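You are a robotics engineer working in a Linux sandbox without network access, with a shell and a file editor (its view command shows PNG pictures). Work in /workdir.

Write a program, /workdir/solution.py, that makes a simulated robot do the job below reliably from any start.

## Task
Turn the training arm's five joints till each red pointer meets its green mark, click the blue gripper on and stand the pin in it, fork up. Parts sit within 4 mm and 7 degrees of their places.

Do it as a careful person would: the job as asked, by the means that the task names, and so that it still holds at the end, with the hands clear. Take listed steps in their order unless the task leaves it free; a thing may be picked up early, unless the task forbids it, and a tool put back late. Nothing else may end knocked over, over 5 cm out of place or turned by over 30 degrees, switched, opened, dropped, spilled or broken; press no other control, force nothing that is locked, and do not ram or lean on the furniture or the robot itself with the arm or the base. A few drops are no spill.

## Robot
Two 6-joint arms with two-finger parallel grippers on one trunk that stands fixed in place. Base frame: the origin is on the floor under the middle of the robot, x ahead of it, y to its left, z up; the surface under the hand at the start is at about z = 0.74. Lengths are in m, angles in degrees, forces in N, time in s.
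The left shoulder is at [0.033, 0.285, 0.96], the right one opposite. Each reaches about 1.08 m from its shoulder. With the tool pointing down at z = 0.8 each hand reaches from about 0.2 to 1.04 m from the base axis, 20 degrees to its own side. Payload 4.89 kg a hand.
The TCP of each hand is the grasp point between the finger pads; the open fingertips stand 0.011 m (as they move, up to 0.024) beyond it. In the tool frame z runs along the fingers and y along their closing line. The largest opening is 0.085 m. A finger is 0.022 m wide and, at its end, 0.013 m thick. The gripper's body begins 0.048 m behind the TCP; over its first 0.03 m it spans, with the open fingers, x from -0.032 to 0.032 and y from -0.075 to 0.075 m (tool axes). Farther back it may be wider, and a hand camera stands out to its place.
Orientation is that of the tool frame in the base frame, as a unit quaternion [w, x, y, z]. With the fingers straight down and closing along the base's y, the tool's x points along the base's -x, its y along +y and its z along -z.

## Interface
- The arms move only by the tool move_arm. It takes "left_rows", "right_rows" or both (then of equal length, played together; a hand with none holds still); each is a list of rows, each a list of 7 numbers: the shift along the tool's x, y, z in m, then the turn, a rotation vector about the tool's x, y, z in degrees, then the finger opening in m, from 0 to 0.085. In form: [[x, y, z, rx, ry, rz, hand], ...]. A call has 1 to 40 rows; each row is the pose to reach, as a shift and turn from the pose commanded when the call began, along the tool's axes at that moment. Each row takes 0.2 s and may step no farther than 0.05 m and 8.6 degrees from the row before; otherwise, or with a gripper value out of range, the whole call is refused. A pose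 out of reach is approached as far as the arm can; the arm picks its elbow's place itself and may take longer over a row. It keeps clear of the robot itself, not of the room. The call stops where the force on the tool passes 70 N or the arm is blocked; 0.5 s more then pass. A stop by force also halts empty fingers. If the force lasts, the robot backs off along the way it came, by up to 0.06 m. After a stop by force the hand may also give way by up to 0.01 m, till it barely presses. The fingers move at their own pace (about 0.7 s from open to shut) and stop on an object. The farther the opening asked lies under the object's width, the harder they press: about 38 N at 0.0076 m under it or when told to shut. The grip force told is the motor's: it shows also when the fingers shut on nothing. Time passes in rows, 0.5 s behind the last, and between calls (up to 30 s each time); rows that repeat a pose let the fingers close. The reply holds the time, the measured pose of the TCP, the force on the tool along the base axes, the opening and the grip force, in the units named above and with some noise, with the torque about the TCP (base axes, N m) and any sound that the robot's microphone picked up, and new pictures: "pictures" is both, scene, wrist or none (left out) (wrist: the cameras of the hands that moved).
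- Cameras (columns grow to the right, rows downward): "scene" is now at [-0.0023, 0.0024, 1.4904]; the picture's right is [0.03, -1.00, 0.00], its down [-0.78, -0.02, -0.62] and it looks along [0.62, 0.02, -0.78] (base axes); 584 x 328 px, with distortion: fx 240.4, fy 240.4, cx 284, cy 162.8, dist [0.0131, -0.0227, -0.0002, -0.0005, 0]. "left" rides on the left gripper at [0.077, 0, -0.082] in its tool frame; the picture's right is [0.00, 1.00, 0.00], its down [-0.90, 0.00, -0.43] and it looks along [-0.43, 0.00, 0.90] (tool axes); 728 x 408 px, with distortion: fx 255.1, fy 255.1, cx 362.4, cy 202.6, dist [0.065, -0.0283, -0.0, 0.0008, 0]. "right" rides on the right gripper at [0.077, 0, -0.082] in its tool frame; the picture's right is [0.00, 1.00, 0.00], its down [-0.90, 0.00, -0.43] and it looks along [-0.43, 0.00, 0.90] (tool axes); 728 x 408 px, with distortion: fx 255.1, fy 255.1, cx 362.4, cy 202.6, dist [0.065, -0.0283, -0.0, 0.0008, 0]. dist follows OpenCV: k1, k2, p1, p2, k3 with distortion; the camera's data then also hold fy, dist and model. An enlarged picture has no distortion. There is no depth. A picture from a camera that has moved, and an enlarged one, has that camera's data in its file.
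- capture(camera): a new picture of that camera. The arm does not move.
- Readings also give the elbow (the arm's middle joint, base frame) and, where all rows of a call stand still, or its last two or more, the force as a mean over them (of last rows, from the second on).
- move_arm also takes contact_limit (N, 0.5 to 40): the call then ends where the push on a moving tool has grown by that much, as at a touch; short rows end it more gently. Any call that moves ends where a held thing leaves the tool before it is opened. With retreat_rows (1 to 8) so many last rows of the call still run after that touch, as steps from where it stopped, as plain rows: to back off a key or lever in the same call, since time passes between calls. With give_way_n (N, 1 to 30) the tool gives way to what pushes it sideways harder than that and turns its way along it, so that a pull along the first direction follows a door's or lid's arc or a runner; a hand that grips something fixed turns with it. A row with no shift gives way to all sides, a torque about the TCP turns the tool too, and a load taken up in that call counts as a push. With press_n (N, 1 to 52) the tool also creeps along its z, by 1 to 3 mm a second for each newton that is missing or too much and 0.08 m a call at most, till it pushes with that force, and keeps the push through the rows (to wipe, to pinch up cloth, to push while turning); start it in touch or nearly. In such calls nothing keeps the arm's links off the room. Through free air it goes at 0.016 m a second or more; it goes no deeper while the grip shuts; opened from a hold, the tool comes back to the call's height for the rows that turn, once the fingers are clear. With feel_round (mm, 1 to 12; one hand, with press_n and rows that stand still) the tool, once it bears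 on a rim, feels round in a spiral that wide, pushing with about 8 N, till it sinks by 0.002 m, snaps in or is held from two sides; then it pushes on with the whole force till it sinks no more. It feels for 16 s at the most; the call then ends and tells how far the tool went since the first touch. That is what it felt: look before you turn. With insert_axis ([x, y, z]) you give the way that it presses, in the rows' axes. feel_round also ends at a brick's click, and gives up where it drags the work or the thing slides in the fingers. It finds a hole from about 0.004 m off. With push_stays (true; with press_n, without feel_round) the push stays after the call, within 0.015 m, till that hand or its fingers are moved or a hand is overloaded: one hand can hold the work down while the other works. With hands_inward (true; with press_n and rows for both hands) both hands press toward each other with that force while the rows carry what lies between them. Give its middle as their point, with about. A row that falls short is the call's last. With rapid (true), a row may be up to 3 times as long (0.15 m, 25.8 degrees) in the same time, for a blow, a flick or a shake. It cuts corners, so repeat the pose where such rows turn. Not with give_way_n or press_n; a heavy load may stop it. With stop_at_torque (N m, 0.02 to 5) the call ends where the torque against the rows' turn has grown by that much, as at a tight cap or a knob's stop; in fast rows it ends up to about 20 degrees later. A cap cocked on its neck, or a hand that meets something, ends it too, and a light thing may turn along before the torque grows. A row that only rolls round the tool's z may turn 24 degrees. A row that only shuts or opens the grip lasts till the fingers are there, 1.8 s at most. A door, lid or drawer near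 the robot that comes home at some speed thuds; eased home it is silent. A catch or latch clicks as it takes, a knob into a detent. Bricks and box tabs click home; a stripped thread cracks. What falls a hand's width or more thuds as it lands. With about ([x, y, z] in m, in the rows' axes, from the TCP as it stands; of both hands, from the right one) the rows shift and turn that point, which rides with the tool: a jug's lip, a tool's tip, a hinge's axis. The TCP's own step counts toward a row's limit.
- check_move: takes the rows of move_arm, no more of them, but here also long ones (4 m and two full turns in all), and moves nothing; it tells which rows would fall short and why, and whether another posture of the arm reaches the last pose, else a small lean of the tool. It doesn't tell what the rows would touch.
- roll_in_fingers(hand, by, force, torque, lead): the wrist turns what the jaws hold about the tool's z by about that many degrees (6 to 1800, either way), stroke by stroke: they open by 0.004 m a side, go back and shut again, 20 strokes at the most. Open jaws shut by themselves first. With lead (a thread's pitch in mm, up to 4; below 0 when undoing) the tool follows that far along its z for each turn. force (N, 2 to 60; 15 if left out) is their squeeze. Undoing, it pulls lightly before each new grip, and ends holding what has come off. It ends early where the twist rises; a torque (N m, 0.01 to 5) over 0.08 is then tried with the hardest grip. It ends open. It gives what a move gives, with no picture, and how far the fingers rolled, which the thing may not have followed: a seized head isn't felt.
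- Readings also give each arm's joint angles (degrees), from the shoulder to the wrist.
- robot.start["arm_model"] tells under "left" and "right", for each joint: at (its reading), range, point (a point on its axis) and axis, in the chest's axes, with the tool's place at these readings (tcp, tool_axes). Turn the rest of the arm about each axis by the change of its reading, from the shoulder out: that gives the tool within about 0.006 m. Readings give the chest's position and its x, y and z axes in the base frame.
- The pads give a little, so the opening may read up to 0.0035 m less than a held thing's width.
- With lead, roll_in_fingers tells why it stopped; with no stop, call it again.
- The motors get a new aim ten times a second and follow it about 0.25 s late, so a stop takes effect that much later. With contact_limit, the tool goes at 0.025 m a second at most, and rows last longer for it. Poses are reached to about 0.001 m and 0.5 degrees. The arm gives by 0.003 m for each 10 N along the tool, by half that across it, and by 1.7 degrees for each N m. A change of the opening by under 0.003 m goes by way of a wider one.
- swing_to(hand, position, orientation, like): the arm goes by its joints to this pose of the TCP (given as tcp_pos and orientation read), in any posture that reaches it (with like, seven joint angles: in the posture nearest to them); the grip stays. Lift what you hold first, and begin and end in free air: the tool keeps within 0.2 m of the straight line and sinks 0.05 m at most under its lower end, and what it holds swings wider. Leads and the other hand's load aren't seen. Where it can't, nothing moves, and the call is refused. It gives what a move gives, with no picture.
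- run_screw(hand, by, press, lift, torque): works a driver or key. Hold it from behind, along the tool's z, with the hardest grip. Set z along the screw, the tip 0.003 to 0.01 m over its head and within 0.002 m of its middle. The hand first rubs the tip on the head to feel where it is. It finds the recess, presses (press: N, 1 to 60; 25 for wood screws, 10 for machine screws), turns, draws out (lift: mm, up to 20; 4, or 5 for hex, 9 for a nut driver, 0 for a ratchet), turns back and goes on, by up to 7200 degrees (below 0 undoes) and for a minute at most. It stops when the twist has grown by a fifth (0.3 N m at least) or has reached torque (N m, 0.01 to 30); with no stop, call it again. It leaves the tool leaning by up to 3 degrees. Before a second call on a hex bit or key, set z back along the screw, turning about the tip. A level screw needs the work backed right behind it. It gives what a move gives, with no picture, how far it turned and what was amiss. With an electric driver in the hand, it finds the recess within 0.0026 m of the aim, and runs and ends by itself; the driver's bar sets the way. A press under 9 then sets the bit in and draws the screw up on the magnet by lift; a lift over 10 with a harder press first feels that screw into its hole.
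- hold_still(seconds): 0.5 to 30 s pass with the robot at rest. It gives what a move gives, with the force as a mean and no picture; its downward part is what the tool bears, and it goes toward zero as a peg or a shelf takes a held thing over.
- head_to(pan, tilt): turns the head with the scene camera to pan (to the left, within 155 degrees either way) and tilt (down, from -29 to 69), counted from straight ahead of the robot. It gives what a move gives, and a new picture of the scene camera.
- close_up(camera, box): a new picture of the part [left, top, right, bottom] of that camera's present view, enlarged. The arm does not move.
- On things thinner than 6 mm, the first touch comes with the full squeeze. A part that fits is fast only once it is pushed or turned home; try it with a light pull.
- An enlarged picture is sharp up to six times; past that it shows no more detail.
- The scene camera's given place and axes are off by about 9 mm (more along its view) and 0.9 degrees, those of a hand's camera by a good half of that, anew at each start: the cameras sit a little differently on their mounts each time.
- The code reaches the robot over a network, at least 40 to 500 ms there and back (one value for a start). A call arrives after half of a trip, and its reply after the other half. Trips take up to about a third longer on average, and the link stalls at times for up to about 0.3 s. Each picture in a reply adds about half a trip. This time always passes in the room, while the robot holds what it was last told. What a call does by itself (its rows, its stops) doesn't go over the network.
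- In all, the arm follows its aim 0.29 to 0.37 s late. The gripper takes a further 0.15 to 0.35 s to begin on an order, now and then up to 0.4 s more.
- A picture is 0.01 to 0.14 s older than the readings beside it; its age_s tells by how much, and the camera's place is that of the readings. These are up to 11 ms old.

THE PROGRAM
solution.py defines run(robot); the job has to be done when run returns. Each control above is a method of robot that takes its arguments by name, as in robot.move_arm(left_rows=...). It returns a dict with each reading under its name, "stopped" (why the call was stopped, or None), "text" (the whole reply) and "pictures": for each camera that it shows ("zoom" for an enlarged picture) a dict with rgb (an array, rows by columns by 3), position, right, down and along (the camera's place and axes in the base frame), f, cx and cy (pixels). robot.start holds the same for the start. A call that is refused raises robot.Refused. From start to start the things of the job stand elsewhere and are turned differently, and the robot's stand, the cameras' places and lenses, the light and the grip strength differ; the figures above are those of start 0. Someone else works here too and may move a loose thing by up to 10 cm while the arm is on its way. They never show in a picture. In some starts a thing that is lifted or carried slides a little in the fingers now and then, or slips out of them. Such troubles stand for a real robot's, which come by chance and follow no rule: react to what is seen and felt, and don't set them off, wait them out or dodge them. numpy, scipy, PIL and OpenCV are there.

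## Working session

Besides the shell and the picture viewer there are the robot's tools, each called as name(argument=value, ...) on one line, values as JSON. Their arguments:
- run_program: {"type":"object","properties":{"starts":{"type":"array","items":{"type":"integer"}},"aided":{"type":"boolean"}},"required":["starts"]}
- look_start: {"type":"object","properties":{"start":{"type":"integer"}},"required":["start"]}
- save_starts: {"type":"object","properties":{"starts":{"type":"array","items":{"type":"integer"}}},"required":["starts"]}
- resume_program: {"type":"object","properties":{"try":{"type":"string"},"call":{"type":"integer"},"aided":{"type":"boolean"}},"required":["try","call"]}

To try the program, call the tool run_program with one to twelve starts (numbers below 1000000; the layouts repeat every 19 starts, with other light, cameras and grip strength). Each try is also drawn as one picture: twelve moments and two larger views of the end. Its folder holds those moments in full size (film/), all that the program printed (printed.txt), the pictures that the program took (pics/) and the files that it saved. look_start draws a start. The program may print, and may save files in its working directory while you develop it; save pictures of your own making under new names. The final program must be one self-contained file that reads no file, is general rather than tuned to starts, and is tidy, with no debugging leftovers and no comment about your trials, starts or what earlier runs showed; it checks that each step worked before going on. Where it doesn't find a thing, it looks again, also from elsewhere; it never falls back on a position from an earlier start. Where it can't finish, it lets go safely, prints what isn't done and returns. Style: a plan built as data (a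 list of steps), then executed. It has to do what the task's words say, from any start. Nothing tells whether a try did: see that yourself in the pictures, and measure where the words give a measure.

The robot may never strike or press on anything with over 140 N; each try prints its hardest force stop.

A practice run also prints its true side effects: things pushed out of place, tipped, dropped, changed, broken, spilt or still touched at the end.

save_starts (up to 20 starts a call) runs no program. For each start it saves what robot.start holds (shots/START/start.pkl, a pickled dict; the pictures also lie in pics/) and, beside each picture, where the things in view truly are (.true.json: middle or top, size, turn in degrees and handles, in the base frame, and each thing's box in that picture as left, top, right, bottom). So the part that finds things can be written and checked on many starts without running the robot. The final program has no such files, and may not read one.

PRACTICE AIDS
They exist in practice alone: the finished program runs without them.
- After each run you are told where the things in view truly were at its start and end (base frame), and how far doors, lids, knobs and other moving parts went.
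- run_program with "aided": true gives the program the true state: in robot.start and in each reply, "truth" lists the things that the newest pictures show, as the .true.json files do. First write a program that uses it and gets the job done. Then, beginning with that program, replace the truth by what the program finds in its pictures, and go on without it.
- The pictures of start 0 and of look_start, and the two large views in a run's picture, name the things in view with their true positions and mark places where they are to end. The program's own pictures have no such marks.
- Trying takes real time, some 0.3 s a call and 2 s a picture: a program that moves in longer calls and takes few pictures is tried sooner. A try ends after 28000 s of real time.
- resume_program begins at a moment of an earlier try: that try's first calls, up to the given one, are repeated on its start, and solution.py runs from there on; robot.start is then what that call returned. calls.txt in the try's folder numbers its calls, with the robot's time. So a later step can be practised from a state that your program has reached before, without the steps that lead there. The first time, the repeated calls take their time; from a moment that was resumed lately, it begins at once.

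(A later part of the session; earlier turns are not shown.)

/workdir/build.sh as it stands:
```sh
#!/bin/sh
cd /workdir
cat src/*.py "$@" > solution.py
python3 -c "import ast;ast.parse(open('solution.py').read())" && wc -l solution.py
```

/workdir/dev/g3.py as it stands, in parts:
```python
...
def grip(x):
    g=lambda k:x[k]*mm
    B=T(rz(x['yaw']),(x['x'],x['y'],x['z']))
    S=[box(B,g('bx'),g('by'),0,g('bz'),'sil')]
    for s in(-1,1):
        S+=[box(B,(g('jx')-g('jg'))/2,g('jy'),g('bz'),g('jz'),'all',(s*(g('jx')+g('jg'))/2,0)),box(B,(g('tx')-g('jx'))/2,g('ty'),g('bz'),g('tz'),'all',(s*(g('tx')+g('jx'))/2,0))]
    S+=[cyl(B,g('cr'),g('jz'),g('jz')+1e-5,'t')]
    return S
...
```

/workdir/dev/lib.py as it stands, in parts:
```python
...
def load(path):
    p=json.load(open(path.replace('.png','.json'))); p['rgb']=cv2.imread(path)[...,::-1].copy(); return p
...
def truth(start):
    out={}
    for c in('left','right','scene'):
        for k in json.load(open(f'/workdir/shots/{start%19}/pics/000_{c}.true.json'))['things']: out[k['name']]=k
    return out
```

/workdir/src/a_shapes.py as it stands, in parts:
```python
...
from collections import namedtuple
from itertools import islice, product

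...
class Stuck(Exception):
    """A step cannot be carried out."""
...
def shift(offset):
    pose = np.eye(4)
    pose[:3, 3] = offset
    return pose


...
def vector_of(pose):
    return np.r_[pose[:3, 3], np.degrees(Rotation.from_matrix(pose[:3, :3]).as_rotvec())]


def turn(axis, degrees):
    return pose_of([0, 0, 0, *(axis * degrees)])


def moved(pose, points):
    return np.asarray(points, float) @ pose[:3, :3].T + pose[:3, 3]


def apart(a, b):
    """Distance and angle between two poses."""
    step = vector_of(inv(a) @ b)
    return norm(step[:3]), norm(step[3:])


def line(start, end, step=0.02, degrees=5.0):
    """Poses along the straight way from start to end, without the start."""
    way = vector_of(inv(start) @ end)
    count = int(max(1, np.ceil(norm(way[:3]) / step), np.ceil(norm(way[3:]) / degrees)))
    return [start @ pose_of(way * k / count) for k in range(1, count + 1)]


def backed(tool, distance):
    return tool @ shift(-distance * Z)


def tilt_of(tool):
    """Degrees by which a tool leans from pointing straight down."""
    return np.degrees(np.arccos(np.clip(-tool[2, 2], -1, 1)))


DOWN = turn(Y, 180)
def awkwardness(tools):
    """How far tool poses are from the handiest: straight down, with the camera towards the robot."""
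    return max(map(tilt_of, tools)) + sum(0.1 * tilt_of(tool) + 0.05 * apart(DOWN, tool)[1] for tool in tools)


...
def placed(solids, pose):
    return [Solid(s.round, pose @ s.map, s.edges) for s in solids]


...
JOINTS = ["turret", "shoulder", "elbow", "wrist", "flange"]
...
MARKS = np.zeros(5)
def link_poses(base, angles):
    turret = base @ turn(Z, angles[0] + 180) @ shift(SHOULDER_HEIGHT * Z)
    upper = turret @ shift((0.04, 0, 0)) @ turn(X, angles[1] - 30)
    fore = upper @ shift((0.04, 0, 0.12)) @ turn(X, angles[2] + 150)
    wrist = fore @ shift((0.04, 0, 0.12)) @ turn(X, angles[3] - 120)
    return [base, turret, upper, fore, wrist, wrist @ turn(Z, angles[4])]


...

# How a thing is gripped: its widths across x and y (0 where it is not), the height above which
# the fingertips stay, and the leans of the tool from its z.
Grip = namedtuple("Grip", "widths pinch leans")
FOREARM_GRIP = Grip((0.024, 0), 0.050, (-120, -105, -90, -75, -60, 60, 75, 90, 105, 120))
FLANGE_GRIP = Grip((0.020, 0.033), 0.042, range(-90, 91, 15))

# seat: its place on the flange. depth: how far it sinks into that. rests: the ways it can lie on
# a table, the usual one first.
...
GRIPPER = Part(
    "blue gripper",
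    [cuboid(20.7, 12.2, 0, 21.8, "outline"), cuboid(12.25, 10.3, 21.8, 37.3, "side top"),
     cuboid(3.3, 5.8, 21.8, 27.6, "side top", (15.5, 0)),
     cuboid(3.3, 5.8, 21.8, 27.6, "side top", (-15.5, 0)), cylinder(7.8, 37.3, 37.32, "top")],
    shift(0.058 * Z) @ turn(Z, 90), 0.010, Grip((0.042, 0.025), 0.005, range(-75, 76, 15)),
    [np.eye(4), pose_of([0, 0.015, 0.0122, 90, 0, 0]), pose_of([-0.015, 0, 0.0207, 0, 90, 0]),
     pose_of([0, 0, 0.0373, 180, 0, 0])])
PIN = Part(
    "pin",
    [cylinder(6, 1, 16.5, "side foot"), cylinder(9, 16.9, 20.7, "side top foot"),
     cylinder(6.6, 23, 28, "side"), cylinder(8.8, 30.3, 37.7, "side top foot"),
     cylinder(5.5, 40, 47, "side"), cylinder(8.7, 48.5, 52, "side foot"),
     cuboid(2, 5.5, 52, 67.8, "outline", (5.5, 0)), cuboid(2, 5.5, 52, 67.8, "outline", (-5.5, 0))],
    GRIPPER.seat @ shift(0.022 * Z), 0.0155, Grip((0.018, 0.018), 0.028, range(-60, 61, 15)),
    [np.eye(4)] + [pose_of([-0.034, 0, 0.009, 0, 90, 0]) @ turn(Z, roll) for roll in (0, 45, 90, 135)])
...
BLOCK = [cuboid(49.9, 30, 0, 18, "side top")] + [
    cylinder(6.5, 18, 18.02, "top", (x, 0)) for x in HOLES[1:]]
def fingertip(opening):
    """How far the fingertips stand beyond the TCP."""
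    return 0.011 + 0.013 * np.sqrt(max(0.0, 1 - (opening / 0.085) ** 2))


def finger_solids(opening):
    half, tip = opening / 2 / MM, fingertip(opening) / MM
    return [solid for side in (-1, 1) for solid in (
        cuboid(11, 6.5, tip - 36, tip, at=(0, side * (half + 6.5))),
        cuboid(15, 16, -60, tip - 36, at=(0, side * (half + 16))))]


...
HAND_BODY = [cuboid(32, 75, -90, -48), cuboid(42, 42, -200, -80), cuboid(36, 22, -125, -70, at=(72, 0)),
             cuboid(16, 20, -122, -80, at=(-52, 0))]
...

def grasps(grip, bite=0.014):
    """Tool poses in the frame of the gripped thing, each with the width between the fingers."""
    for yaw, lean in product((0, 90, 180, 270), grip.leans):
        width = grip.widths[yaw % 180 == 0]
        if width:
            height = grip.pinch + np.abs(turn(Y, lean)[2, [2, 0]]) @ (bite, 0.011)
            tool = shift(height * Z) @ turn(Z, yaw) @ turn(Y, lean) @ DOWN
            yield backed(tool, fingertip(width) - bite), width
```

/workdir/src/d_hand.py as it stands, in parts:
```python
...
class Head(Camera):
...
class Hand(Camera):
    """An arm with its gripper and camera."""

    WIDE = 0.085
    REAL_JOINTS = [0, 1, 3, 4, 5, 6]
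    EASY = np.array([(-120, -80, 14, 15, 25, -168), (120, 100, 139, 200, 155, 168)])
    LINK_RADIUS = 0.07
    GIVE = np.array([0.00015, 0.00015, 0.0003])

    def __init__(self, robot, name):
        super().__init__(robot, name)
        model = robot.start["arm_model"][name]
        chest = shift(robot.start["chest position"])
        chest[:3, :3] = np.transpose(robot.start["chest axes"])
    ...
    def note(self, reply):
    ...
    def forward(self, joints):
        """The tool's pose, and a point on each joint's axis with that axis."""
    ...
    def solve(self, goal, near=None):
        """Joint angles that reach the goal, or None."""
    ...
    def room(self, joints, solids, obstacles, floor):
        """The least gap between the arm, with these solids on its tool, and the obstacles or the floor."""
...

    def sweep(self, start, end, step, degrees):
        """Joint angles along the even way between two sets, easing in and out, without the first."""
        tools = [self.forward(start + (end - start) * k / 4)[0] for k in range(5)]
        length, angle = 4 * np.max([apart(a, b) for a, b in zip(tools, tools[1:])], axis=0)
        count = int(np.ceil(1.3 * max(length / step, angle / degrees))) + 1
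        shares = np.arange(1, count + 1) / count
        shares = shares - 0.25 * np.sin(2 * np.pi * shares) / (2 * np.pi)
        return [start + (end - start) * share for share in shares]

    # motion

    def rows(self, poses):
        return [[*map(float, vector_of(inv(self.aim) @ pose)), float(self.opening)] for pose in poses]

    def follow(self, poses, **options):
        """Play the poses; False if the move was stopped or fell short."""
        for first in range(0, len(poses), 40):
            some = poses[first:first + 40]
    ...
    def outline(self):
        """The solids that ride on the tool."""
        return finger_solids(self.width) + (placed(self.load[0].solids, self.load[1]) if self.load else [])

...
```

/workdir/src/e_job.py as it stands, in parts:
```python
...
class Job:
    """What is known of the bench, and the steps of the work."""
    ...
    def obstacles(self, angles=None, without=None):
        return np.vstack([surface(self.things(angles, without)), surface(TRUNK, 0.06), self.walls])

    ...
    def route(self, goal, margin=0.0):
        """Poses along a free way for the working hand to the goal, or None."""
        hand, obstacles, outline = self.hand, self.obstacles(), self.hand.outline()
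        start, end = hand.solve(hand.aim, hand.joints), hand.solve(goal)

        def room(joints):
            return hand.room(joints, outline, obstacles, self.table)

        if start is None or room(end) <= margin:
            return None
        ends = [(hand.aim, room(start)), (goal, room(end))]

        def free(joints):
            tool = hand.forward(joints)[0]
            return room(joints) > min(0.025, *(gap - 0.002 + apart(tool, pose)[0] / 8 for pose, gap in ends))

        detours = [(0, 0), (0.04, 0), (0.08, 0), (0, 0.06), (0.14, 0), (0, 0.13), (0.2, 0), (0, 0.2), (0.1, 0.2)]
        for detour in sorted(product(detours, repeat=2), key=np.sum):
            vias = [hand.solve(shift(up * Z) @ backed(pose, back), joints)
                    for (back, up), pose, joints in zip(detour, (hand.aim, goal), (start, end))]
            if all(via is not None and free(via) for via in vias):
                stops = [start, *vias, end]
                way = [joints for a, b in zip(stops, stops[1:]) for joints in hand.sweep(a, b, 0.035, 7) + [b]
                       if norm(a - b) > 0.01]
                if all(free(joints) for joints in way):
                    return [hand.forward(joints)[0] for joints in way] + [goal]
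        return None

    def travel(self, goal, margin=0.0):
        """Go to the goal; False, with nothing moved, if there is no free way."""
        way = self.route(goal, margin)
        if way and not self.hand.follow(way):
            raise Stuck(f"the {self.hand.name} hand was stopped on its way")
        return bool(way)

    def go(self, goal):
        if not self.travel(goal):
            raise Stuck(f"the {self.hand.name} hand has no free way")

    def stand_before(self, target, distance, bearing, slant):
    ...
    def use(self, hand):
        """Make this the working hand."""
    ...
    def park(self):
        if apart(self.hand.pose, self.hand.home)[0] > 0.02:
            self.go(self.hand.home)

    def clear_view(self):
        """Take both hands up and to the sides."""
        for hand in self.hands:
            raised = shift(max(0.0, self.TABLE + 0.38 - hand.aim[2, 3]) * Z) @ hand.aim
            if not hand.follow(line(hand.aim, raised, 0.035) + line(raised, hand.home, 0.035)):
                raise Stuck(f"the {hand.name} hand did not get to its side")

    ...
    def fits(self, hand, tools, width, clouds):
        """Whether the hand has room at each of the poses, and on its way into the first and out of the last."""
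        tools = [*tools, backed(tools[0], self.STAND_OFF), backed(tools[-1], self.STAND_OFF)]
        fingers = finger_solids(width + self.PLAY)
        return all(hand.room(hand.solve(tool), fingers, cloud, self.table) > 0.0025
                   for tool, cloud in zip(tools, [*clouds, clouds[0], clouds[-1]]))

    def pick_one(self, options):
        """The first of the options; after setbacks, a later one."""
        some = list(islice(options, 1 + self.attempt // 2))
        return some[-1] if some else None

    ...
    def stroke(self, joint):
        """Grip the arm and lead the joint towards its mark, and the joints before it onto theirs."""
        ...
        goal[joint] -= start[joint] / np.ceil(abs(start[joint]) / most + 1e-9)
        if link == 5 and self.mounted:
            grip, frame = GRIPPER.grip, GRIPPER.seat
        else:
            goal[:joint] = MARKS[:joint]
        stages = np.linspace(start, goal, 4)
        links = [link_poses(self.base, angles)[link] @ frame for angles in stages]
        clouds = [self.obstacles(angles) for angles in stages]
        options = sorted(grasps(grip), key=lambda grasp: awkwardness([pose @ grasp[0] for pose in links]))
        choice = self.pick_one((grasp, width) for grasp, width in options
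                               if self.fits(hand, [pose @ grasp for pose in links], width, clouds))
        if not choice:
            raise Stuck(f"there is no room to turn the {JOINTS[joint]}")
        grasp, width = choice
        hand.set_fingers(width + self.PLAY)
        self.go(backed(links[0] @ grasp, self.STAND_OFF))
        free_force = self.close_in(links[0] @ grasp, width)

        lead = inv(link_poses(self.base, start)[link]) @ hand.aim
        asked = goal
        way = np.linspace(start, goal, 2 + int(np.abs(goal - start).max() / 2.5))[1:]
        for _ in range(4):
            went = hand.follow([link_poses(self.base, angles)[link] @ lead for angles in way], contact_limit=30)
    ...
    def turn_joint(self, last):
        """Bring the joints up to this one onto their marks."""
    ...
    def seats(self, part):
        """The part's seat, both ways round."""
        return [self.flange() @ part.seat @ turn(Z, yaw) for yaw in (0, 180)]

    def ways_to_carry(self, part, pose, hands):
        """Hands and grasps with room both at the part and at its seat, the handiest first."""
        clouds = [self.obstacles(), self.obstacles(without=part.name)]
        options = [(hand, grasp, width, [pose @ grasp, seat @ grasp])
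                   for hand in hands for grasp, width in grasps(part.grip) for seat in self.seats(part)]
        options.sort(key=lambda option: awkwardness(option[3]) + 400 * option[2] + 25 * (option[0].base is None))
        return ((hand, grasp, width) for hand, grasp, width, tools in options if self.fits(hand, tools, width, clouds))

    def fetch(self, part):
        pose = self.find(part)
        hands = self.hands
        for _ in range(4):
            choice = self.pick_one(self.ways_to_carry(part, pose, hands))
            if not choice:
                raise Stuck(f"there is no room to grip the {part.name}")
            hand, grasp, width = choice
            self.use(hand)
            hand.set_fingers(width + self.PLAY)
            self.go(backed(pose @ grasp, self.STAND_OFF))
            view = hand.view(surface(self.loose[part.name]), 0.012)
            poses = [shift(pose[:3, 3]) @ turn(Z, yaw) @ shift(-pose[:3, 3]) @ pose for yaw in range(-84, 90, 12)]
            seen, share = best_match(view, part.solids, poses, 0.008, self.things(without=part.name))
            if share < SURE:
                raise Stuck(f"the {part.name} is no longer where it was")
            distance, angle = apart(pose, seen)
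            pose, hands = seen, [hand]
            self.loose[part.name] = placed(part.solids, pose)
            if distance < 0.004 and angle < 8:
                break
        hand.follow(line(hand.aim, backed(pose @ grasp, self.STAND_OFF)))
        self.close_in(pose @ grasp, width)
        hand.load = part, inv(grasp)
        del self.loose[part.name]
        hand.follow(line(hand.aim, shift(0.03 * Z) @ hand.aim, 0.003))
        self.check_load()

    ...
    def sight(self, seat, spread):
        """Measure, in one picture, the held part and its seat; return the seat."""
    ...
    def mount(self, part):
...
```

```bash
cd /workdir; cat >> dev/lib.py <<'E'
class Fake:
    def __init__(s,n): s.start=pickle.load(open(f'/workdir/shots/{n%19}/start.pkl','rb'))
BASES={0:(.655,-.01),9:(.655,-.01),1:(.555,-.06),13:(.555,-.06),16:(.555,-.06),2:(.605,-.11),3:(.555,-.11),12:(.555,-.11),18:(.555,-.11),4:(.805,-.16),8:(.805,-.16),5:(.455,-.11),6:(.455,-.11),7:(.505,-.06),11:(.505,-.06),17:(.505,-.06),10:(.505,-.11),14:(.605,-.01),15:(.555,-.16)}
def fakejob(n):
    j=Job(Fake(n)); j.base=shift((*BASES[n],0.7393)); t=truth(n)
    L=t.get('leaflet') or truth(4)['leaflet']
    P=shift((*L['centre'][:2],0.74))@turn(Z,L['yaw']+90)
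    j.walls=moved(P,[(-0.097,y,z) for y in np.arange(-.21,.21,.008) for z in np.arange(0,.3,.015)])
    return j,t
np.set_printoptions(precision=3,suppress=True,linewidth=200)
E
python3 - <<'E'
exec(open('dev/lib.py').read())
j,t=fakejob(0); h=j.hand
cloud=j.obstacles(); L=link_poses(j.base,j.angles)[3]
for g,w in grasps(FOREARM_GRIP):
    tool=L@g; q=h.solve(tool)
    if tilt_of(tool)>40: continue
    gaps=[]
    for s in finger_solids(w+0.016)+HAND_BODY:
        local=moved(inv(tool),cloud); half=norm(s.map[:3,:3],axis=0)
        o=np.abs((local-s.map[:3,3])@(s.map[:3,:3]/half))-half; gaps.append(np.sqrt((np.maximum(o,0)**2).sum(1).min()))
    print(round(tilt_of(tool)),g[:3,3],q.round(),np.array(gaps)*1000,h.room(q,finger_solids(w+0.016),cloud,0.74))
E
```

```text
Traceback (most recent call last):
  File "<stdin>", line 11, in <module>
AttributeError: 'NoneType' object has no attribute 'round'
```

```bash
cd /workdir; python3 - <<'E'
exec(open('dev/lib.py').read())
j,t=fakejob(0); h=j.hand
cloud=j.obstacles(); L=link_poses(j.base,j.angles)[3]
for g,w in grasps(FOREARM_GRIP):
    tool=L@g; q=h.solve(tool)
    if tilt_of(tool)>40: continue
    gaps=[]
    for s in finger_solids(w+0.016)+HAND_BODY:
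        local=moved(inv(tool),cloud); half=norm(s.map[:3,:3],axis=0)
        o=np.abs((local-s.map[:3,3])@(s.map[:3,:3]/half))-half; gaps.append(np.sqrt((np.maximum(o,0)**2).sum(1).min()))
    print(round(tilt_of(tool)),g[:3,3],tool[:3,0],None if q is None else q.round(),(np.array(gaps)*1000).round(),h.room(q,finger_solids(w+0.016),cloud,0.74))
E
```

```text
30 [0.    0.009 0.061] [ 0.612  0.612 -0.5  ] None [ 8. 19.  8. 18. 30. 58. 49. 56.] -1.0
15 [0.    0.009 0.062] [ 0.683  0.683 -0.259] [ 33.  71.   9.  64.  93. 169.] [ 8. 15.  8. 14. 17. 42. 63. 39.] -1.0
0 [0.    0.008 0.062] [ 0.707  0.707 -0.   ] [ 32.  51.  48. 100.  90. 167.] [ 7. 12.  8.  9.  2. 25. 70. 22.] 0.0017187897025619154
0 [0.    0.008 0.062] [-0.707 -0.707 -0.   ] [ 32.  51.  48. 100.  90. -13.] [ 8.  9.  7. 12.  2. 25. 12. 75.] 0.0017219811956170961
15 [0.    0.009 0.062] [-0.683 -0.683  0.259] [ 33.  71.   8.  64.  93. -11.] [ 8. 14.  8. 15. 17. 42. 29. 73.] -1.0
30 [0.    0.009 0.061] [-0.612 -0.612  0.5  ] None [ 8. 18.  8. 19. 30. 58. 46. 59.] -1.0
```

```bash
cd /workdir; python3 - <<'E'
s=open('src/a_shapes.py').read()
a=s.index('# How a thing is gripped'); b=s.index("# seat: its place")
s=s[:a]+'''# How a thing is gripped: its widths across x and y (0 where it is not), the height above which
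# the fingertips stay, the leans of the tool from its z, and how far the tips reach past that axis.
Grip = namedtuple("Grip", "widths pinch leans bites")
FOREARM_GRIP = Grip((0.024, 0), 0.052, np.r_[-120:-59:7.5, 60:121:7.5], (0.014, 0.009))
FLANGE_GRIP = Grip((0.020, 0.033), 0.042, range(-90, 91, 15), (0.014,))

'''+s[b:]
s=s.replace("Grip((0.042, 0.025), 0.005, range(-75, 76, 15))","Grip((0.042, 0.025), 0.005, range(-75, 76, 15), (0.014, 0.008, 0.002))")
s=s.replace("shift(0.058 * Z) @ turn(Z, 90), 0.010, Grip(","shift(0.058 * Z) @ turn(Z, 90), 0.010,\n    Grip(")
s=s.replace("0.0155, Grip((0.018, 0.018), 0.028, range(-60, 61, 15)),","0.0155,\n    Grip((0.018, 0.018), 0.028, range(-60, 61, 15), (0.014, 0.001)),")
a=s.index('def grasps(')
s=s[:a]+'''Grasp = namedtuple("Grasp", "tool width doubt")


def grasps(grip):
    """Tool poses in the frame of the gripped thing; narrow and deep ones are least in doubt."""
    for yaw, lean, bite in product((0, 90, 180, 270), grip.leans, grip.bites):
        width = grip.widths[yaw % 180 == 0]
        if width:
            height = grip.pinch + np.abs(turn(Y, lean)[2, [2, 0]]) @ (bite, 0.011)
            tool = shift(height * Z) @ turn(Z, yaw) @ turn(Y, lean) @ DOWN
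            yield Grasp(backed(tool, fingertip(width) - bite), width, 400 * width - 3000 * bite)


'''
open('src/a_shapes.py','w').write(s)
s=open('src/e_job.py').read()
s=s.replace('''        options = sorted(grasps(grip), key=lambda grasp: awkwardness([pose @ grasp[0] for pose in links]))
        choice = self.pick_one((grasp, width) for grasp, width in options
                               if self.fits(hand, [pose @ grasp for pose in links], width, clouds))
        if not choice:
            raise Stuck(f"there is no room to turn the {JOINTS[joint]}")
        grasp, width = choice
''','''        options = sorted(grasps(grip), key=lambda g: g.doubt + awkwardness([pose @ g.tool for pose in links]))
        choice = self.pick_one(g for g in options if self.fits(hand, [p @ g.tool for p in links], g.width, clouds))
        if not choice:
            raise Stuck(f"there is no room to turn the {JOINTS[joint]}")
        grasp, width, _ = choice
''')
s=s.replace('''        options = [(hand, grasp, width, [pose @ grasp, seat @ grasp])
                   for hand in hands for grasp, width in grasps(part.grip) for seat in self.seats(part)]
        options.sort(key=lambda option: awkwardness(option[3]) + 400 * option[2] + 25 * (option[0].base is None))
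        return ((hand, grasp, width) for hand, grasp, width, tools in options if self.fits(hand, tools, width, clouds))
''','''        options = [(hand, grasp, [pose @ grasp.tool, seat @ grasp.tool])
                   for hand in hands for grasp in grasps(part.grip) for seat in self.seats(part)]
        options.sort(key=lambda option: 25 * (option[0].base is None) + option[1].doubt + awkwardness(option[2]))
        return ((hand, grasp) for hand, grasp, tools in options if self.fits(hand, tools, grasp.width, clouds))
''')
s=s.replace("            hand, grasp, width = choice\n","            hand, (grasp, width, _) = choice\n")
open('src/e_job.py','w').write(s)
E
cat > dev/dry.py <<'E'
"""Dry run of the planner: no robot, perfect sight."""
exec(open('dev/lib.py').read())
import time
OUT=[]
def follow(h,poses,**k):
    for a,b in zip([h.aim]+list(poses),poses):
        d,an=apart(a,b); assert d<0.05 and an<8.6,(d,an)
    h.aim=h.pose=poses[-1]; q=h.solve(h.aim,h.joints); assert q is not None; h.joints=q; h.rowcount=getattr(h,'rowcount',0)+len(poses); return True
Hand.follow=follow; Hand.pause=lambda h:None; Hand.view=lambda h,*a:None; Head.view=Hand.view; Head.face=lambda *a:None
def setf(h,o): h.opening=o; h.width=o if o>0 else h.expect
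Hand.set_fingers=setf
_ci=Job.close_in
def ci(j,tool,w):
    j.hand.expect=w; OUT.append(f"{j.hand.name[0]}{tilt_of(tool):.0f}/{w*1000:.0f}"); return _ci(j,tool,w)
Job.close_in=ci
Job.felt_angles=lambda j,l,h,g:g
Job.fit_arm=lambda j,c,*a,**k:(j.base,j.angles,c.mount)
Job.confirm_angles=lambda *a:None
Job.sits=lambda *a:True
Job.sight=lambda j,seat,*a:seat
_sb=Job.stand_before
def sb(j,*a):
    r=_sb(j,*a)
    if not r: OUT.append('NOVIEW%s'%(a[1:],))
    return r
Job.stand_before=sb
def dry(n,gp=None,pp=None,joints=True):
    j,t=fakejob(n); OUT.clear(); t0=time.time()
    P={GRIPPER.name:gp if gp is not None else shift((*t['blue gripper']['centre'][:2],0.7393))@turn(Z,t['blue gripper']['yaw']),
       PIN.name:pp if pp is not None else shift((*t['sample clevis pin']['centre'][:2],0.7433))@turn(Z,t['sample clevis pin']['yaw'])}
    def find(part):
        j.park(); j.loose[part.name]=placed(part.solids,P[part.name]); j.loose['block']=placed(BLOCK,shift((*t['sample clevis pin']['centre'][:2],0.7393))@turn(Z,t['sample clevis pin']['yaw']-24))
        if part is GRIPPER: j.loose[PIN.name]=placed(PIN.solids,P[PIN.name])
        globals()['best_match']=lambda *a:(P[part.name],1.0); return P[part.name]
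    j.find=find
    try:
        j.clear_view(); j.use(j.hands[0]); j.park()
        if joints:
            for k in range(5): j.turn_joint(k)
            j.stroke(4)
        j.angles=MARKS.copy()
        j.mount(GRIPPER); OUT.append('|'); j.mount(PIN); j.park(); ok=True
    except Stuck as e: OUT.append('STUCK '+str(e)); ok=False
    return ok,' '.join(OUT)+f' rows {sum(getattr(h,"rowcount",0) for h in j.hands)} {time.time()-t0:.0f}s'
if __name__=='__main__':
    for n in map(int,sys.argv[1:]): print(n,*dry(n),flush=True)
E
python3 dev/dry.py 0 1 2 3 4 5 6 7 8 9 > /tmp/a.txt & python3 dev/dry.py 10 11 12 13 14 15 16 17 18 > /tmp/b.txt; wait; cat /tmp/a.txt /tmp/b.txt
```

```text
0 False STUCK the right hand has no free way rows 162 11s
1 True r7/24 r30/24 r30/24 r30/33 r30/33 r0/20 r0/33 r15/42 | r0/18 rows 1209 25s
2 True r7/24 r30/24 r30/24 r30/33 r30/33 r0/20 r0/33 r15/42 | r0/18 rows 1194 32s
3 False r7/24 r30/24 r30/24 r30/33 r30/33 r0/20 r0/33 r15/25 STUCK there is no room to bring the blue gripper to its seat rows 860 17s
4 False STUCK the right hand has no free way rows 152 7s
5 False r7/24 r30/24 r30/24 r30/33 r30/33 r0/20 r0/33 l30/42 STUCK there is no room to bring the blue gripper to its seat rows 923 19s
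6 False r7/24 r30/24 r30/24 r30/33 r30/33 r0/20 r0/33 STUCK there is no room to grip the blue gripper rows 770 20s
7 False r7/24 r30/24 r30/24 r30/33 r30/33 r0/20 r0/33 STUCK the right hand has no free way rows 820 38s
8 False STUCK the right hand has no free way rows 137 9s
9 False STUCK the right hand has no free way rows 161 10s
10 False r7/24 r30/24 r30/24 r30/33 r30/33 r0/20 r0/33 STUCK the right hand has no free way rows 783 28s
11 True r7/24 r30/24 r30/24 r30/33 r30/33 r0/20 r0/33 r15/25 | r0/18 rows 1157 27s
12 False r7/24 r30/24 r30/24 r30/33 r30/33 r0/20 r0/33 STUCK the right hand has no free way rows 807 23s
13 False r7/24 r30/24 r30/24 r30/33 r30/33 r0/20 r0/33 r30/25 STUCK there is no room to bring the blue gripper to its seat rows 881 20s
14 False r7/24 r30/24 r30/24 r30/33 r30/33 r0/20 r0/33 r15/42 STUCK there is no room to bring the blue gripper to its seat rows 906 20s
15 True r7/24 r30/24 r30/24 r30/33 r30/33 r0/20 r0/33 l15/42 | l0/18 rows 1259 31s
16 False r7/24 r30/24 r30/24 r30/33 r30/33 r0/20 r0/33 STUCK the right hand has no free way rows 829 46s
17 False r7/24 r30/24 r30/24 r30/33 r30/33 r0/20 r0/33 STUCK the right hand has no free way rows 818 27s
18 True r7/24 r30/24 r30/24 r30/33 r30/33 r0/20 r0/33 r30/25 | r0/18 rows 1170 23s
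```

```bash
cd /workdir; cat > /tmp/dbg.py <<'E'
__name__='x'
exec(open('dev/dry.py').read())
_route=Job.route
def route(j,goal,margin=0.0):
    r=_route(j,goal,margin)
    if r is None and margin==0:
        h=j.hand; ob=j.obstacles(); s,e=h.solve(h.aim,h.joints),h.solve(goal)
        print('  noroute',vector_of(h.aim),vector_of(goal),s,e,h.room(s,h.outline(),ob,j.table),h.room(e,h.outline(),ob,j.table))
        if e is not None: print('  direct',np.array([h.room(q,h.outline(),ob,j.table) for q in h.sweep(s,e,0.035,7)]), 'fk err',apart(h.forward(e)[0],goal))
    return r
Job.route=route
for n in map(int,sys.argv[1:]): print(n,*dry(n,joints=n in(0,4)))
E
python3 /tmp/dbg.py 0 4 7 3 14
```

```text
  noroute [  0.36  -0.55   1.17   0.   180.     0.  ] [   0.689    0.137    0.974   66.211 -159.847    4.34 ] [-47.661 -26.212 105.826  79.615  90.004 -47.635] [ 32.803  62.067  17.971  72.705  91.581 -12.07 ] 0.06192944689269847 0.02166226591491342
  direct [0.072 0.08  0.088 0.096 0.105 0.114 0.123 0.132 0.142 0.152 0.16  0.168 0.176 0.183 0.191 0.197 0.202 0.206 0.211 0.215 0.206 0.19  0.175 0.16  0.145 0.132 0.119 0.108 0.097 0.087 0.079 0.07  0.06
 0.052 0.043 0.038 0.041 0.055 0.074 0.067 0.052 0.041 0.027 0.021 0.021 0.023 0.022] fk err (np.float64(5.9931702021567136e-06), np.float64(0.000992477926093032))
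0 False STUCK the right hand has no free way rows 162 11s
  noroute [  0.36  -0.55   1.17   0.   180.     0.  ] [  0.831  -0.021   0.981 -68.883 166.298  -0.   ] [-47.603 -26.157 105.791  79.639  90.001 -47.603] [ 18.509  60.482  21.736  82.224  90.001 -26.491] 0.062107682268515096 0.016100248421201373
  direct [0.072 0.081 0.089 0.098 0.107 0.117 0.127 0.138 0.149 0.158 0.167 0.176 0.185 0.195 0.201 0.207 0.214 0.22  0.227 0.227 0.212 0.197 0.183 0.169 0.156 0.143 0.131 0.12  0.11  0.101 0.093 0.088 0.084
 0.082 0.07  0.052 0.038 0.026 0.017 0.018 0.015 0.016] fk err (np.float64(6.430567798179079e-06), np.float64(0.0010424017942158028))
4 False STUCK the right hand has no free way rows 152 7s
  noroute [  0.36  -0.55   1.17   0.   180.     0.  ] [  0.326  -0.136   0.821  84.669 127.921 -22.687] [-47.615 -26.18  105.828  79.651  89.995 -47.615] [ 43.885  14.728 130.086 133.198 117.854 113.77 ] 0.06202514468922243 0.008134965013316708
  direct [ 0.074  0.086  0.097  0.108  0.12   0.105  0.086  0.071  0.061  0.048  0.031  0.02   0.021  0.027  0.035  0.036  0.011  0.    -0.009 -0.021 -0.02  -0.01   0.     0.008  0.008] fk err (np.float64(5.67159361567977e-05), np.float64(0.014021777469093655))
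7 False STUCK the right hand has no free way rows 156 21s
  noroute [   0.497   -0.259    0.8    -37.188 -161.077   -4.896] [   0.435   -0.069    0.998 -119.274 -119.274  -15.703] [ -0.061  20.156 120.252 126.861  83.499  25.166] [ 21.157  -0.242 114.864 120.146  76.032 111.834] 0.006369049976139213 0.020299804677056794
  direct [-0.002 -0.011 -0.019 -0.024 -0.025 -0.02  -0.007  0.     0.     0.     0.     0.     0.009  0.02 ] fk err (np.float64(2.4221116041825144e-07), np.float64(7.750204468319679e-05))
  noroute [   0.497   -0.259    0.8    -37.188 -161.077   -4.896] [   0.435   -0.064    0.998  119.274 -119.274   15.703] [ -0.061  20.156 120.252 126.861  83.499  25.166] [ 34.377  10.573  99.029 101.    102.336 -54.692] 0.006369049976139213 0.020303893243774677
  direct [-0.001 -0.007 -0.014 -0.02  -0.026 -0.032 -0.035 -0.035 -0.033 -0.027 -0.017 -0.004  0.     0.     0.     0.     0.     0.     0.     0.     0.005  0.013  0.02 ] fk err (np.float64(6.595924619545492e-05), np.float64(0.0022354745686113883))
3 False r15/25 STUCK there is no room to bring the blue gripper to its seat rows 195 9s
  noroute [   0.518   -0.142    0.799 -123.602  115.261   16.272] [  0.483   0.034   0.997   0.    165.     -0.   ] [  9.75   23.181 121.754 146.476  75.076 -84.049] [ 38.196  14.817  99.454 126.168  99.208  37.235] 0.00924432559705253 0.02029969470610217
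  direct [ 0.002 -0.006 -0.013 -0.02  -0.025 -0.028 -0.028 -0.024 -0.017 -0.005  0.     0.     0.     0.     0.     0.     0.     0.001  0.011  0.02 ] fk err (np.float64(7.333788625707983e-07), np.float64(0.00018252406390930655))
  noroute [   0.518   -0.142    0.799 -123.602  115.261   16.272] [  0.487   0.034   0.997 178.46   -0.    -23.495] [  9.75   23.181 121.754 146.476  75.076 -84.049] [  31.251   24.503   79.377   90.981   82.284 -149.623] 0.00924432559705253 0.02030051361653082
  direct [-0.    -0.01  -0.019 -0.029 -0.036 -0.041 -0.041 -0.035 -0.023 -0.008  0.     0.     0.     0.004  0.     0.     0.01   0.02 ] fk err (np.float64(6.995319713816288e-07), np.float64(0.00018941151560031462))
14 False r15/42 STUCK there is no room to bring the blue gripper to its seat rows 218 8s
```

```bash
cd /workdir; python3 - <<'E'
exec(open('dev/lib.py').read())
j,t=fakejob(7); h=j.hand; j.angles=MARKS.copy()
pose=shift((*t['blue gripper']['centre'][:2],0.7393))@turn(Z,t['blue gripper']['yaw']); j.loose['g']=placed(GRIPPER.solids,pose)
for g in grasps(GRIPPER.grip):
  if tilt_of(g.tool)<1 and g.doubt<-20:
    for P,cloud in((pose,j.obstacles()),(j.seats(GRIPPER)[0],j.obstacles(without='g'))):
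        tool=P@g.tool; q=h.solve(tool); gaps=[]
        for s in finger_solids(g.width+0.016)+HAND_BODY:
            local=moved(inv(tool),cloud); half=norm(s.map[:3,:3],axis=0)
            o=np.abs((local-s.map[:3,3])@(s.map[:3,:3]/half))-half; gaps.append(np.sqrt((np.maximum(o,0)**2).sum(1).min()))
        print(g.width,tool[:3,0],None if q is None else q.round(),(np.array(gaps)*1000).round(),h.room(q,finger_solids(g.width+0.016),cloud,0.7393))
E
```

```text
0.025 [-0.921 -0.391 -0.   ] [ 21.  14. 144. 158.  90.  -2.] [ 8. 11.  8. 11. 39. 31. 66. 33.] -1.0
0.025 [ 0.  1. -0.] [ 36.   7. 110. 116.  90. 126.] [13. 36. 13. 36. 67. 91. 94. 89.] 0.01247820154140071
0.042 [ 0.391 -0.921 -0.   ] [ 21.  14. 144. 158.  90. -92.] [ 8. 18.  8. 18. 38. 31. 65. 71.] -1.0
0.042 [-1.  0. -0.] [ 36.   7. 110. 117.  90.  36.] [ 14.  41.  14.  41.  54.  90.  93. 101.] 0.014474167382115334
0.025 [ 0.921  0.391 -0.   ] None [ 8. 11.  8. 11. 39. 31. 15. 75.] -1.0
0.025 [-0. -1.  0.] [ 36.   7. 110. 116.  90. -54.] [ 13.  36.  13.  36.  67.  91.  74. 103.] 0.0125288203022169
0.042 [-0.391  0.921 -0.   ] [ 21.  14. 144. 158.  90.  88.] [ 8. 18.  8. 18. 38. 31. 57. 75.] -1.0
0.042 [ 1. -0. -0.] [  36.    7.  110.  117.   90. -144.] [ 14.  41.  14.  41.  54.  90.  92. 102.] 0.014467590457021565
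```

```bash
cd /workdir; cat > dev/e8.py <<'E'

def run(robot):
    np.set_printoptions(precision=0,suppress=True)
    f=open('log.txt','w')
    j=Job(robot); j.clear_view(); h=j.hand
    safe=shift((0.46,-0.2,0.92))@DOWN
    h.follow(line(h.aim,safe,0.045,8))
    for x,y,z in((0.32,-0.17,0.78),(0.25,-0.25,0.78),(0.25,-0.05,0.78),(0.3,-0.05,1.0),(0.25,-0.2,1.0)):
      for yaw,lean,side in((0,0,0),(90,0,0),(-90,0,0),(0,-30,0),(0,-55,0),(150,-40,0),(0,0,45),(0,0,-45)):
        P=shift((x,y,z))@turn(Y,lean)@turn(X,side)@turn(Z,yaw)@DOWN
        q=h.solve(P)
        c=robot.check_move(right_rows=h.rows(line(h.aim,P,0.1,20)))['text']
        r=robot.move_arm(right_rows=h.rows(line(h.aim,P,0.04,7)+[P])); h.note(r)
        d=apart(h.pose,P)
        print((x,y,z),yaw,lean,side,q,'ok' if c.startswith('every') else c[:110],'| miss %.0f %.0f'%(d[0]*1000,d[1]),(r['stopped'] or '')[:60], [l for l in r['text'].splitlines() if 'short' in l or 'reach' in l][:1],file=f,flush=True)
        h.aim=P if d[0]<0.005 else h.pose
        h.follow(line(h.aim,safe,0.04,7))
        h.aim=h.pose
E
./build.sh dev/e8.py
```

```text
1238 solution.py
```

run_program(starts=[4], aided=true)

```text
start 4: the program ran to its end; ended at 232 s after 123 calls; force stops 0; side effects: none; picture: runs/013_start4/film.png
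truly, at the start (base frame, m): sample clevis pin middle [0.845, 0.104, 0.778], turned -48.0 degrees; blue gripper middle [0.718, -0.394, 0.759], turned 9.0 degrees; training arm forearm middle [0.827, -0.022, 0.908], turned to -60.0 degrees (shut -60.0, open 0.0); training arm wrist middle [0.84, 0.046, 0.875], turned to 120.0 degrees (shut 120.0, open 0.0); training arm turret middle [0.804, -0.159, 0.807], turned to -45.0 degrees (shut -45.0, open 0.0); training arm upper link middle [0.797, -0.109, 0.888], turned to 60.0 degrees (shut 60.0, open 0.0); training arm flange middle [0.867, 0.071, 0.854], turned to 90.0 degrees (shut 90.0, open 0.0); leaflet middle [0.988, -0.417, 0.873], turned -104.0 degrees; black pin block middle [0.845, 0.104, 0.749], turned -72.0 degrees
truly, at the end (base frame, m): sample clevis pin middle [0.845, 0.104, 0.778], turned -48.0 degrees; blue gripper middle [0.718, -0.394, 0.759], turned 9.0 degrees; training arm upper link middle [0.797, -0.109, 0.888], turned to 60.0 degrees (shut 60.0, open 0.0); training arm turret middle [0.804, -0.159, 0.807], turned to -45.0 degrees (shut -45.0, open 0.0); training arm forearm middle [0.827, -0.022, 0.908], turned to -60.0 degrees (shut -60.0, open 0.0)
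truly, parts that move: training arm forearm turns from -60 (shut) to 0 (open) degrees: -60 at the start, -60 to -60 on the way, -60 at the end; training arm wrist turns from 120 (shut) to 0 (open) degrees: 120 at the start, 120 to 120 on the way, 120 at the end; training arm turret turns from -45 (shut) to 0 (open) degrees: -45 at the start, -45 to -45 on the way, -45 at the end; training arm upper link turns from 60 (shut) to 0 (open) degrees: 60 at the start, 60 to 60 on the way, 60 at the end; training arm flange turns from 90 (shut) to 0 (open) degrees: 90 at the start, 90 to 90 on the way, 90 at the end
```

```bash
cd /workdir; cut -c1-260 runs/013_start4/log.txt
```

```text
(0.32, -0.17, 0.78) 0 0 0 [ 22.  10. 146. 156.  90.  22.] ok | miss 1 0  []
(0.32, -0.17, 0.78) 90 0 0 [ 22.  10. 146. 156.  90. -68.] ok | miss 2 0  []
(0.32, -0.17, 0.78) -90 0 0 [ 22.  10. 146. 156.  90. 112.] ok | miss 2 0  []
(0.32, -0.17, 0.78) 0 -30 0 [ 33.  28. 157. 211. 106.  29.] ok | miss 3 0  []
(0.32, -0.17, 0.78) 0 -55 0 [ 45.  60. 154. 259. 125.  30.] right hand would fall short: row 3 (row 3: the arm would meet the robot's body; short by 0.026 m and 7.0 degre | miss 29 8  ["right hand out of reach, approached as far as the arm can: row 7 (row 7: t
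(0.32, -0.17, 0.78) 150 -40 0 [  38.   41.  158.  232.  113. -119.] ok | miss 1 0  []
(0.32, -0.17, 0.78) 0 0 45 [-13.  18. 161. 166.  46. -18.] right hand would fall short: row 3 (row 3: the arm would meet the robot's body; short by 0.024 m and 5.0 degre | miss 22 5  ["right hand out of reach, approached as far as the arm can: row 7 (row 7: th
(0.32, -0.17, 0.78) 0 0 -45 [ 43.  26. 122. 114. 121.  52.] ok | miss 1 0  []
(0.25, -0.25, 0.78) 0 0 0 [ 10.  -5. 162. 157.  90.  10.] right hand would fall short: row 3 (row 3: the arm would meet the robot's body; short by 0.03 m and 0.0 degree | miss 30 0  ["right hand out of reach, approached as far as the arm can: row 7 (row 7: the
(0.25, -0.25, 0.78) 90 0 0 [ 10.  -5. 162. 157.  90. -80.] right hand would fall short: row 5 (row 5: the arm would meet the robot's body; short by 0.028 m and 10.0 degr | miss 30 10  ["right hand out of reach, approached as far as the arm can: row 12 (row 12:
(0.25, -0.25, 0.78) -90 0 0 [ 10.  -5. 162. 157.  90. 100.] right hand would fall short: row 5 (row 5: the arm would meet the robot's body; short by 0.03 m and 11.0 degre | miss 31 11  ["right hand out of reach, approached as far as the arm can: row 12 (row 12
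(0.25, -0.25, 0.78) 0 -30 0 None right hand would fall short: row 2, 3 (row 2: the arm would meet the robot's body; short by 0.016 m and 2.0 de | miss 104 12  ["right hand out of reach, approached as far as the arm can: row 5 (row 5: the arm would meet the rob
(0.25, -0.25, 0.78) 0 -55 0 None right hand would fall short: row 2, 3 (row 2: the arm would meet the robot's body; short by 0.049 m and 10.0 d | miss 134 29  ["right hand out of reach, approached as far as the arm can: row 4 (row 4: the arm would meet the rob
(0.25, -0.25, 0.78) 150 -40 0 None right hand would fall short: row 6, 7, 8 (row 6: the arm would meet the robot's body; short by 0.024 m and 13. | miss 85 51  ["right hand out of reach, approached as far as the arm can: row 15 (row 15: the arm would meet the 
(0.25, -0.25, 0.78) 0 0 45 None right hand would fall short: row 3 (row 3: the arm would meet the robot's body; short by 0.088 m and 14.0 degr | miss 86 15  ["right hand out of reach, approached as far as the arm can: row 5 (row 5: the arm would meet the robot
(0.25, -0.25, 0.78) 0 0 -45 [ 41.  17. 139. 123. 122.  51.] ok | miss 6 0  []
(0.25, -0.05, 0.78) 0 0 0 [ 44.  15. 137. 153.  90.  44.] ok | miss 2 0  []
(0.25, -0.05, 0.78) 90 0 0 [ 44.  15. 137. 153.  90. -46.] ok | miss 4 0  []
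(0.25, -0.05, 0.78) -90 0 0 [ 44.  15. 137. 152.  90. 134.] ok | miss 1 0  []
(0.25, -0.05, 0.78) 0 -30 0 [ 59.  25. 144. 185. 115.  55.] ok | miss 4 0  []
(0.25, -0.05, 0.78) 0 -55 0 [ 70.  44. 142. 212. 140.  58.] right hand would fall short: row 3 (row 3: the arm would meet the robot's body; short by 0.053 m and 10.0 degr | miss 56 10  ["right hand out of reach, approached as far as the arm can: row 7 (row 7: 
(0.25, -0.05, 0.78) 150 -40 0 [ 64.  32. 144. 196. 125. -93.] ok | miss 3 0  []
(0.25, -0.05, 0.78) 0 0 45 [ 17.  37. 159. 213.  47.  24.] right hand would fall short: row 3 (row 3: the arm would meet the robot's body; short by 0.039 m and 6.0 degre | miss 35 5  ["right hand out of reach, approached as far as the arm can: row 8 (row 8: th
(0.25, -0.05, 0.78) 0 0 -45 [ 57.  33. 107. 100. 113.  65.] ok | miss 3 0  []
(0.3, -0.05, 1.0) 0 0 0 [ 39.  -6. 117. 111.  90.  39.] ok | miss 4 0  []
(0.3, -0.05, 1.0) 90 0 0 [ 39.  -6. 117. 111.  90. -51.] ok | miss 3 0  []
(0.3, -0.05, 1.0) -90 0 0 [ 39.  -6. 117. 111.  90. 129.] ok | miss 3 1  []
(0.3, -0.05, 1.0) 0 -30 0 [ 52.  -9. 130. 141. 113.  48.] ok | miss 3 0  []
(0.3, -0.05, 1.0) 0 -55 0 [ 62.   2. 138. 174. 137.  48.] ok | miss 4 1  []
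(0.3, -0.05, 1.0) 150 -40 0 [  56.   -6.  134.  152.  122. -101.] ok | miss 1 0  []
(0.3, -0.05, 1.0) 0 0 45 [ 14. -20. 143. 137.  47.  20.] ok | miss 2 0  []
(0.3, -0.05, 1.0) 0 0 -45 [ 53.  18.  92.  71. 115.  62.] ok | miss 4 0  []
(0.25, -0.2, 1.0) 0 0 0 [ 22. -32. 134. 101.  90.  22.] ok | miss 4 0  []
(0.25, -0.2, 1.0) 90 0 0 [ 22. -32. 134. 101.  90. -68.] ok | miss 6 0  []
(0.25, -0.2, 1.0) -90 0 0 [ 22. -32. 134. 101.  90. 112.] ok | miss 3 0  []
(0.25, -0.2, 1.0) 0 -30 0 [ 37. -41. 148. 132. 108.  33.] ok | miss 1 1  []
(0.25, -0.2, 1.0) 0 -55 0 [ 55. -27. 159. 172. 132.  39.] right hand would fall short: row 3 (row 3: the arm would meet the robot's body; short by 0.029 m and 7.0 degre | miss 27 6  ["right hand out of reach, approached as far as the arm can: row 8 (row 8: the
(0.25, -0.2, 1.0) 150 -40 0 [  44.  -39.  152.  145.  117. -113.] ok | miss 2 0  []
(0.25, -0.2, 1.0) 0 0 45 [-29. -53. 143.  65.  52. -38.] ok | miss 4 1  []
(0.25, -0.2, 1.0) 0 0 -45 [ 46.  -4. 117.  77. 119.  56.] ok | miss 2 1  []
```

```bash
cd /workdir; python3 - <<'E'
s=open('src/d_hand.py').read()
s=s.replace("EASY = np.array([(-120, -80, 14, 15, 25, -168), (120, 100, 139, 200, 155, 168)])","EASY = np.array([(-120, -80, 14, 15, 25, -168), (120, 100, 155, 235, 155, 168)])")
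a=s.index('    def sweep'); b=s.index('    # motion')
s=s[:a]+'''    def span(self, start, end):
        """How long the even way between two sets of joint angles is, with a degree counted as 5 mm."""
        tools = [self.forward(joints)[0] for joints in np.linspace(start, end, 5)]
        return 4 * (np.array([apart(a, b) for a, b in zip(tools, tools[1:])]) * (1, 0.005)).max() + 1e-6

    def detours(self, pose, joints):
        """Joint angles of places to pass through near a pose: drawn back, raised, or both."""
        ways = [(0, 0), (0.04, 0), (0.08, 0), (0, 0.06), (0.14, 0), (0, 0.13), (0.2, 0), (0, 0.2), (0.1, 0.2)]
        found = [self.solve(shift(up * Z) @ backed(pose, back), joints) for back, up in ways]
        return [via for via in found if via is not None] + [joints - (0, lift, 0, 0, 0, 0) for lift in (5, 12, 22)]

    def allowed(self, stops):
        """Whether the robot finds the way from here through these joint angles clear of its own body."""
        stops = [self.joints, *stops]
        way = [joints for a, b in zip(stops, stops[1:]) for joints in np.linspace(a, b, 2 + int(self.span(a, b) / 0.2))[1:]]
        rows = self.rows([self.forward(joints)[0] for joints in way[:40]])
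        try:
            return "fall short" not in self.robot.check_move(**{self.name + "_rows": rows})["text"]
        except self.robot.Refused:
            return False

'''+s[b:]
open('src/d_hand.py','w').write(s)
s=open('src/e_job.py').read()
a=s.index('        ends = [(hand.aim'); b=s.index('    def travel')
s=s[:a]+'''        ends = [(hand.aim, room(start)), (goal, room(end))]

        @cache
        def leg(first, last, wanted):
            """The even way between two stops, slower where it is narrow; None if it is too narrow."""
            a, b = np.array(first), np.array(last)
            length, share, way = hand.span(a, b), 0.0, []
            while share < 1:
                joints = a + (b - a) * share
                way.append(hand.forward(joints)[0])
                gap = room(joints)
                if gap < min(wanted, *(least - 0.002 + apart(way[-1], pose)[0] / 8 for pose, least in ends)):
                    return None
                share += np.clip(gap, 0.006, 0.035) / length
            return way + [hand.forward(b)[0]]

        outs, ins = ([(hand.span(joints, via), tuple(via)) for via in hand.detours(pose, joints)]
                     for pose, joints in ((hand.aim, start), (goal, end)))
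        pairs = sorted(product(outs, ins), key=lambda pair: pair[0][0] + pair[1][0])
        refusals = 0
        for wanted, ((_, out), (_, back)) in product((0.025, 0.01, 0.003), pairs):
            first, last = leg(tuple(start), out, wanted), leg(back, tuple(end), wanted)
            if first and last and leg(out, back, wanted) and refusals < 6:
                if hand.allowed(np.array([out, back, end])):
                    return first[1:] + leg(out, back, wanted) + last[:-1] + [goal]
                refusals += 1
        return None

'''+s[b:]
s=s.replace('''        fingers = finger_solids(width + self.PLAY)
        return all(hand.room(hand.solve(tool), fingers, cloud, self.table) > 0.0025
                   for tool, cloud in zip(tools, [*clouds, clouds[0], clouds[-1]]))
''','''        fingers = finger_solids(width + self.PLAY)
        stops = []
        for tool, cloud in zip(tools, [*clouds, clouds[0], clouds[-1]]):
            stops.append(hand.solve(tool))
            if hand.room(stops[-1], fingers, cloud, self.table) < 0.0025:
                return False
        return hand.allowed(stops)
''')
open('src/e_job.py','w').write(s)
s=open('src/a_shapes.py').read()
s=s.replace('from itertools import','from functools import cache\nfrom itertools import')
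open('src/a_shapes.py','w').write(s)
E
sed -i 's/^Hand.follow=follow;/Hand.allowed=lambda *a:True\nHand.follow=follow;/' dev/dry.py
python3 dev/dry.py 0 1 2 3 4 5 6 7 8 9 > /tmp/a.txt & python3 dev/dry.py 10 11 12 13 14 15 16 17 18 > /tmp/b.txt; wait; cat /tmp/a.txt /tmp/b.txt
```

```text
0 True r7/24 r30/24 r30/24 r30/33 r30/33 r0/20 r0/33 r0/25 | r15/18 rows 1067 40s
1 True r7/24 r30/24 r30/24 r30/33 r30/33 r0/20 r0/33 r15/42 | r0/18 rows 1060 32s
2 True r7/24 r30/24 r30/24 r30/33 r30/33 r0/20 r0/33 r15/42 | r0/18 rows 1046 41s
3 True r7/24 r30/24 r30/24 r30/33 r30/33 r0/20 r0/33 r15/25 | r15/18 rows 1039 31s
4 True r0/24 r30/24 r30/24 r30/33 r30/33 r0/20 r0/33 r0/25 | NOVIEW(0.27, 20, 8) l0/18 rows 1117 30s
5 True r7/24 r30/24 r30/24 r30/33 r30/33 r0/20 r0/33 r15/42 | r15/18 rows 1007 24s
6 False r7/24 r30/24 r30/24 r30/33 r30/33 r0/20 r0/33 STUCK there is no room to grip the blue gripper rows 711 22s
7 False r7/24 r30/24 r30/24 r30/33 r30/33 r0/20 r0/33 r0/25 STUCK there is no room to bring the blue gripper to its seat rows 790 36s
8 False r0/24 r30/24 r30/24 r30/33 r30/33 r0/20 r0/33 r0/25 STUCK there is no room to bring the blue gripper to its seat rows 778 28s
9 True r7/24 r30/24 r30/24 r30/33 r30/33 r0/20 r0/33 r0/42 | r0/18 rows 1063 29s
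10 True r7/24 r30/24 r30/24 r30/33 r30/33 r0/20 r0/33 r15/25 | r0/18 rows 1024 41s
11 True r7/24 r30/24 r30/24 r30/33 r30/33 r0/20 r0/33 r0/25 | r0/18 rows 1035 33s
12 True r7/24 r30/24 r30/24 r30/33 r30/33 r0/20 r0/33 r0/25 | r0/18 rows 1054 53s
13 True r7/24 r30/24 r30/24 r30/33 r30/33 r0/20 r0/33 r30/25 | r0/18 rows 1054 24s
14 True r7/24 r30/24 r30/24 r30/33 r30/33 r0/20 r0/33 r15/42 | r0/18 rows 1098 35s
15 True r7/24 r30/24 r30/24 r30/33 r30/33 r0/20 r0/33 r15/42 | r15/18 rows 996 22s
16 True r7/24 r30/24 r30/24 r30/33 r30/33 r0/20 r0/33 r0/42 | r0/18 rows 1050 35s
17 True r7/24 r30/24 r30/24 r30/33 r30/33 r0/20 r0/33 r0/25 | r0/18 rows 1035 31s
18 True r7/24 r30/24 r30/24 r30/33 r30/33 r0/20 r0/33 r30/42 | r0/18 rows 1036 26s
```

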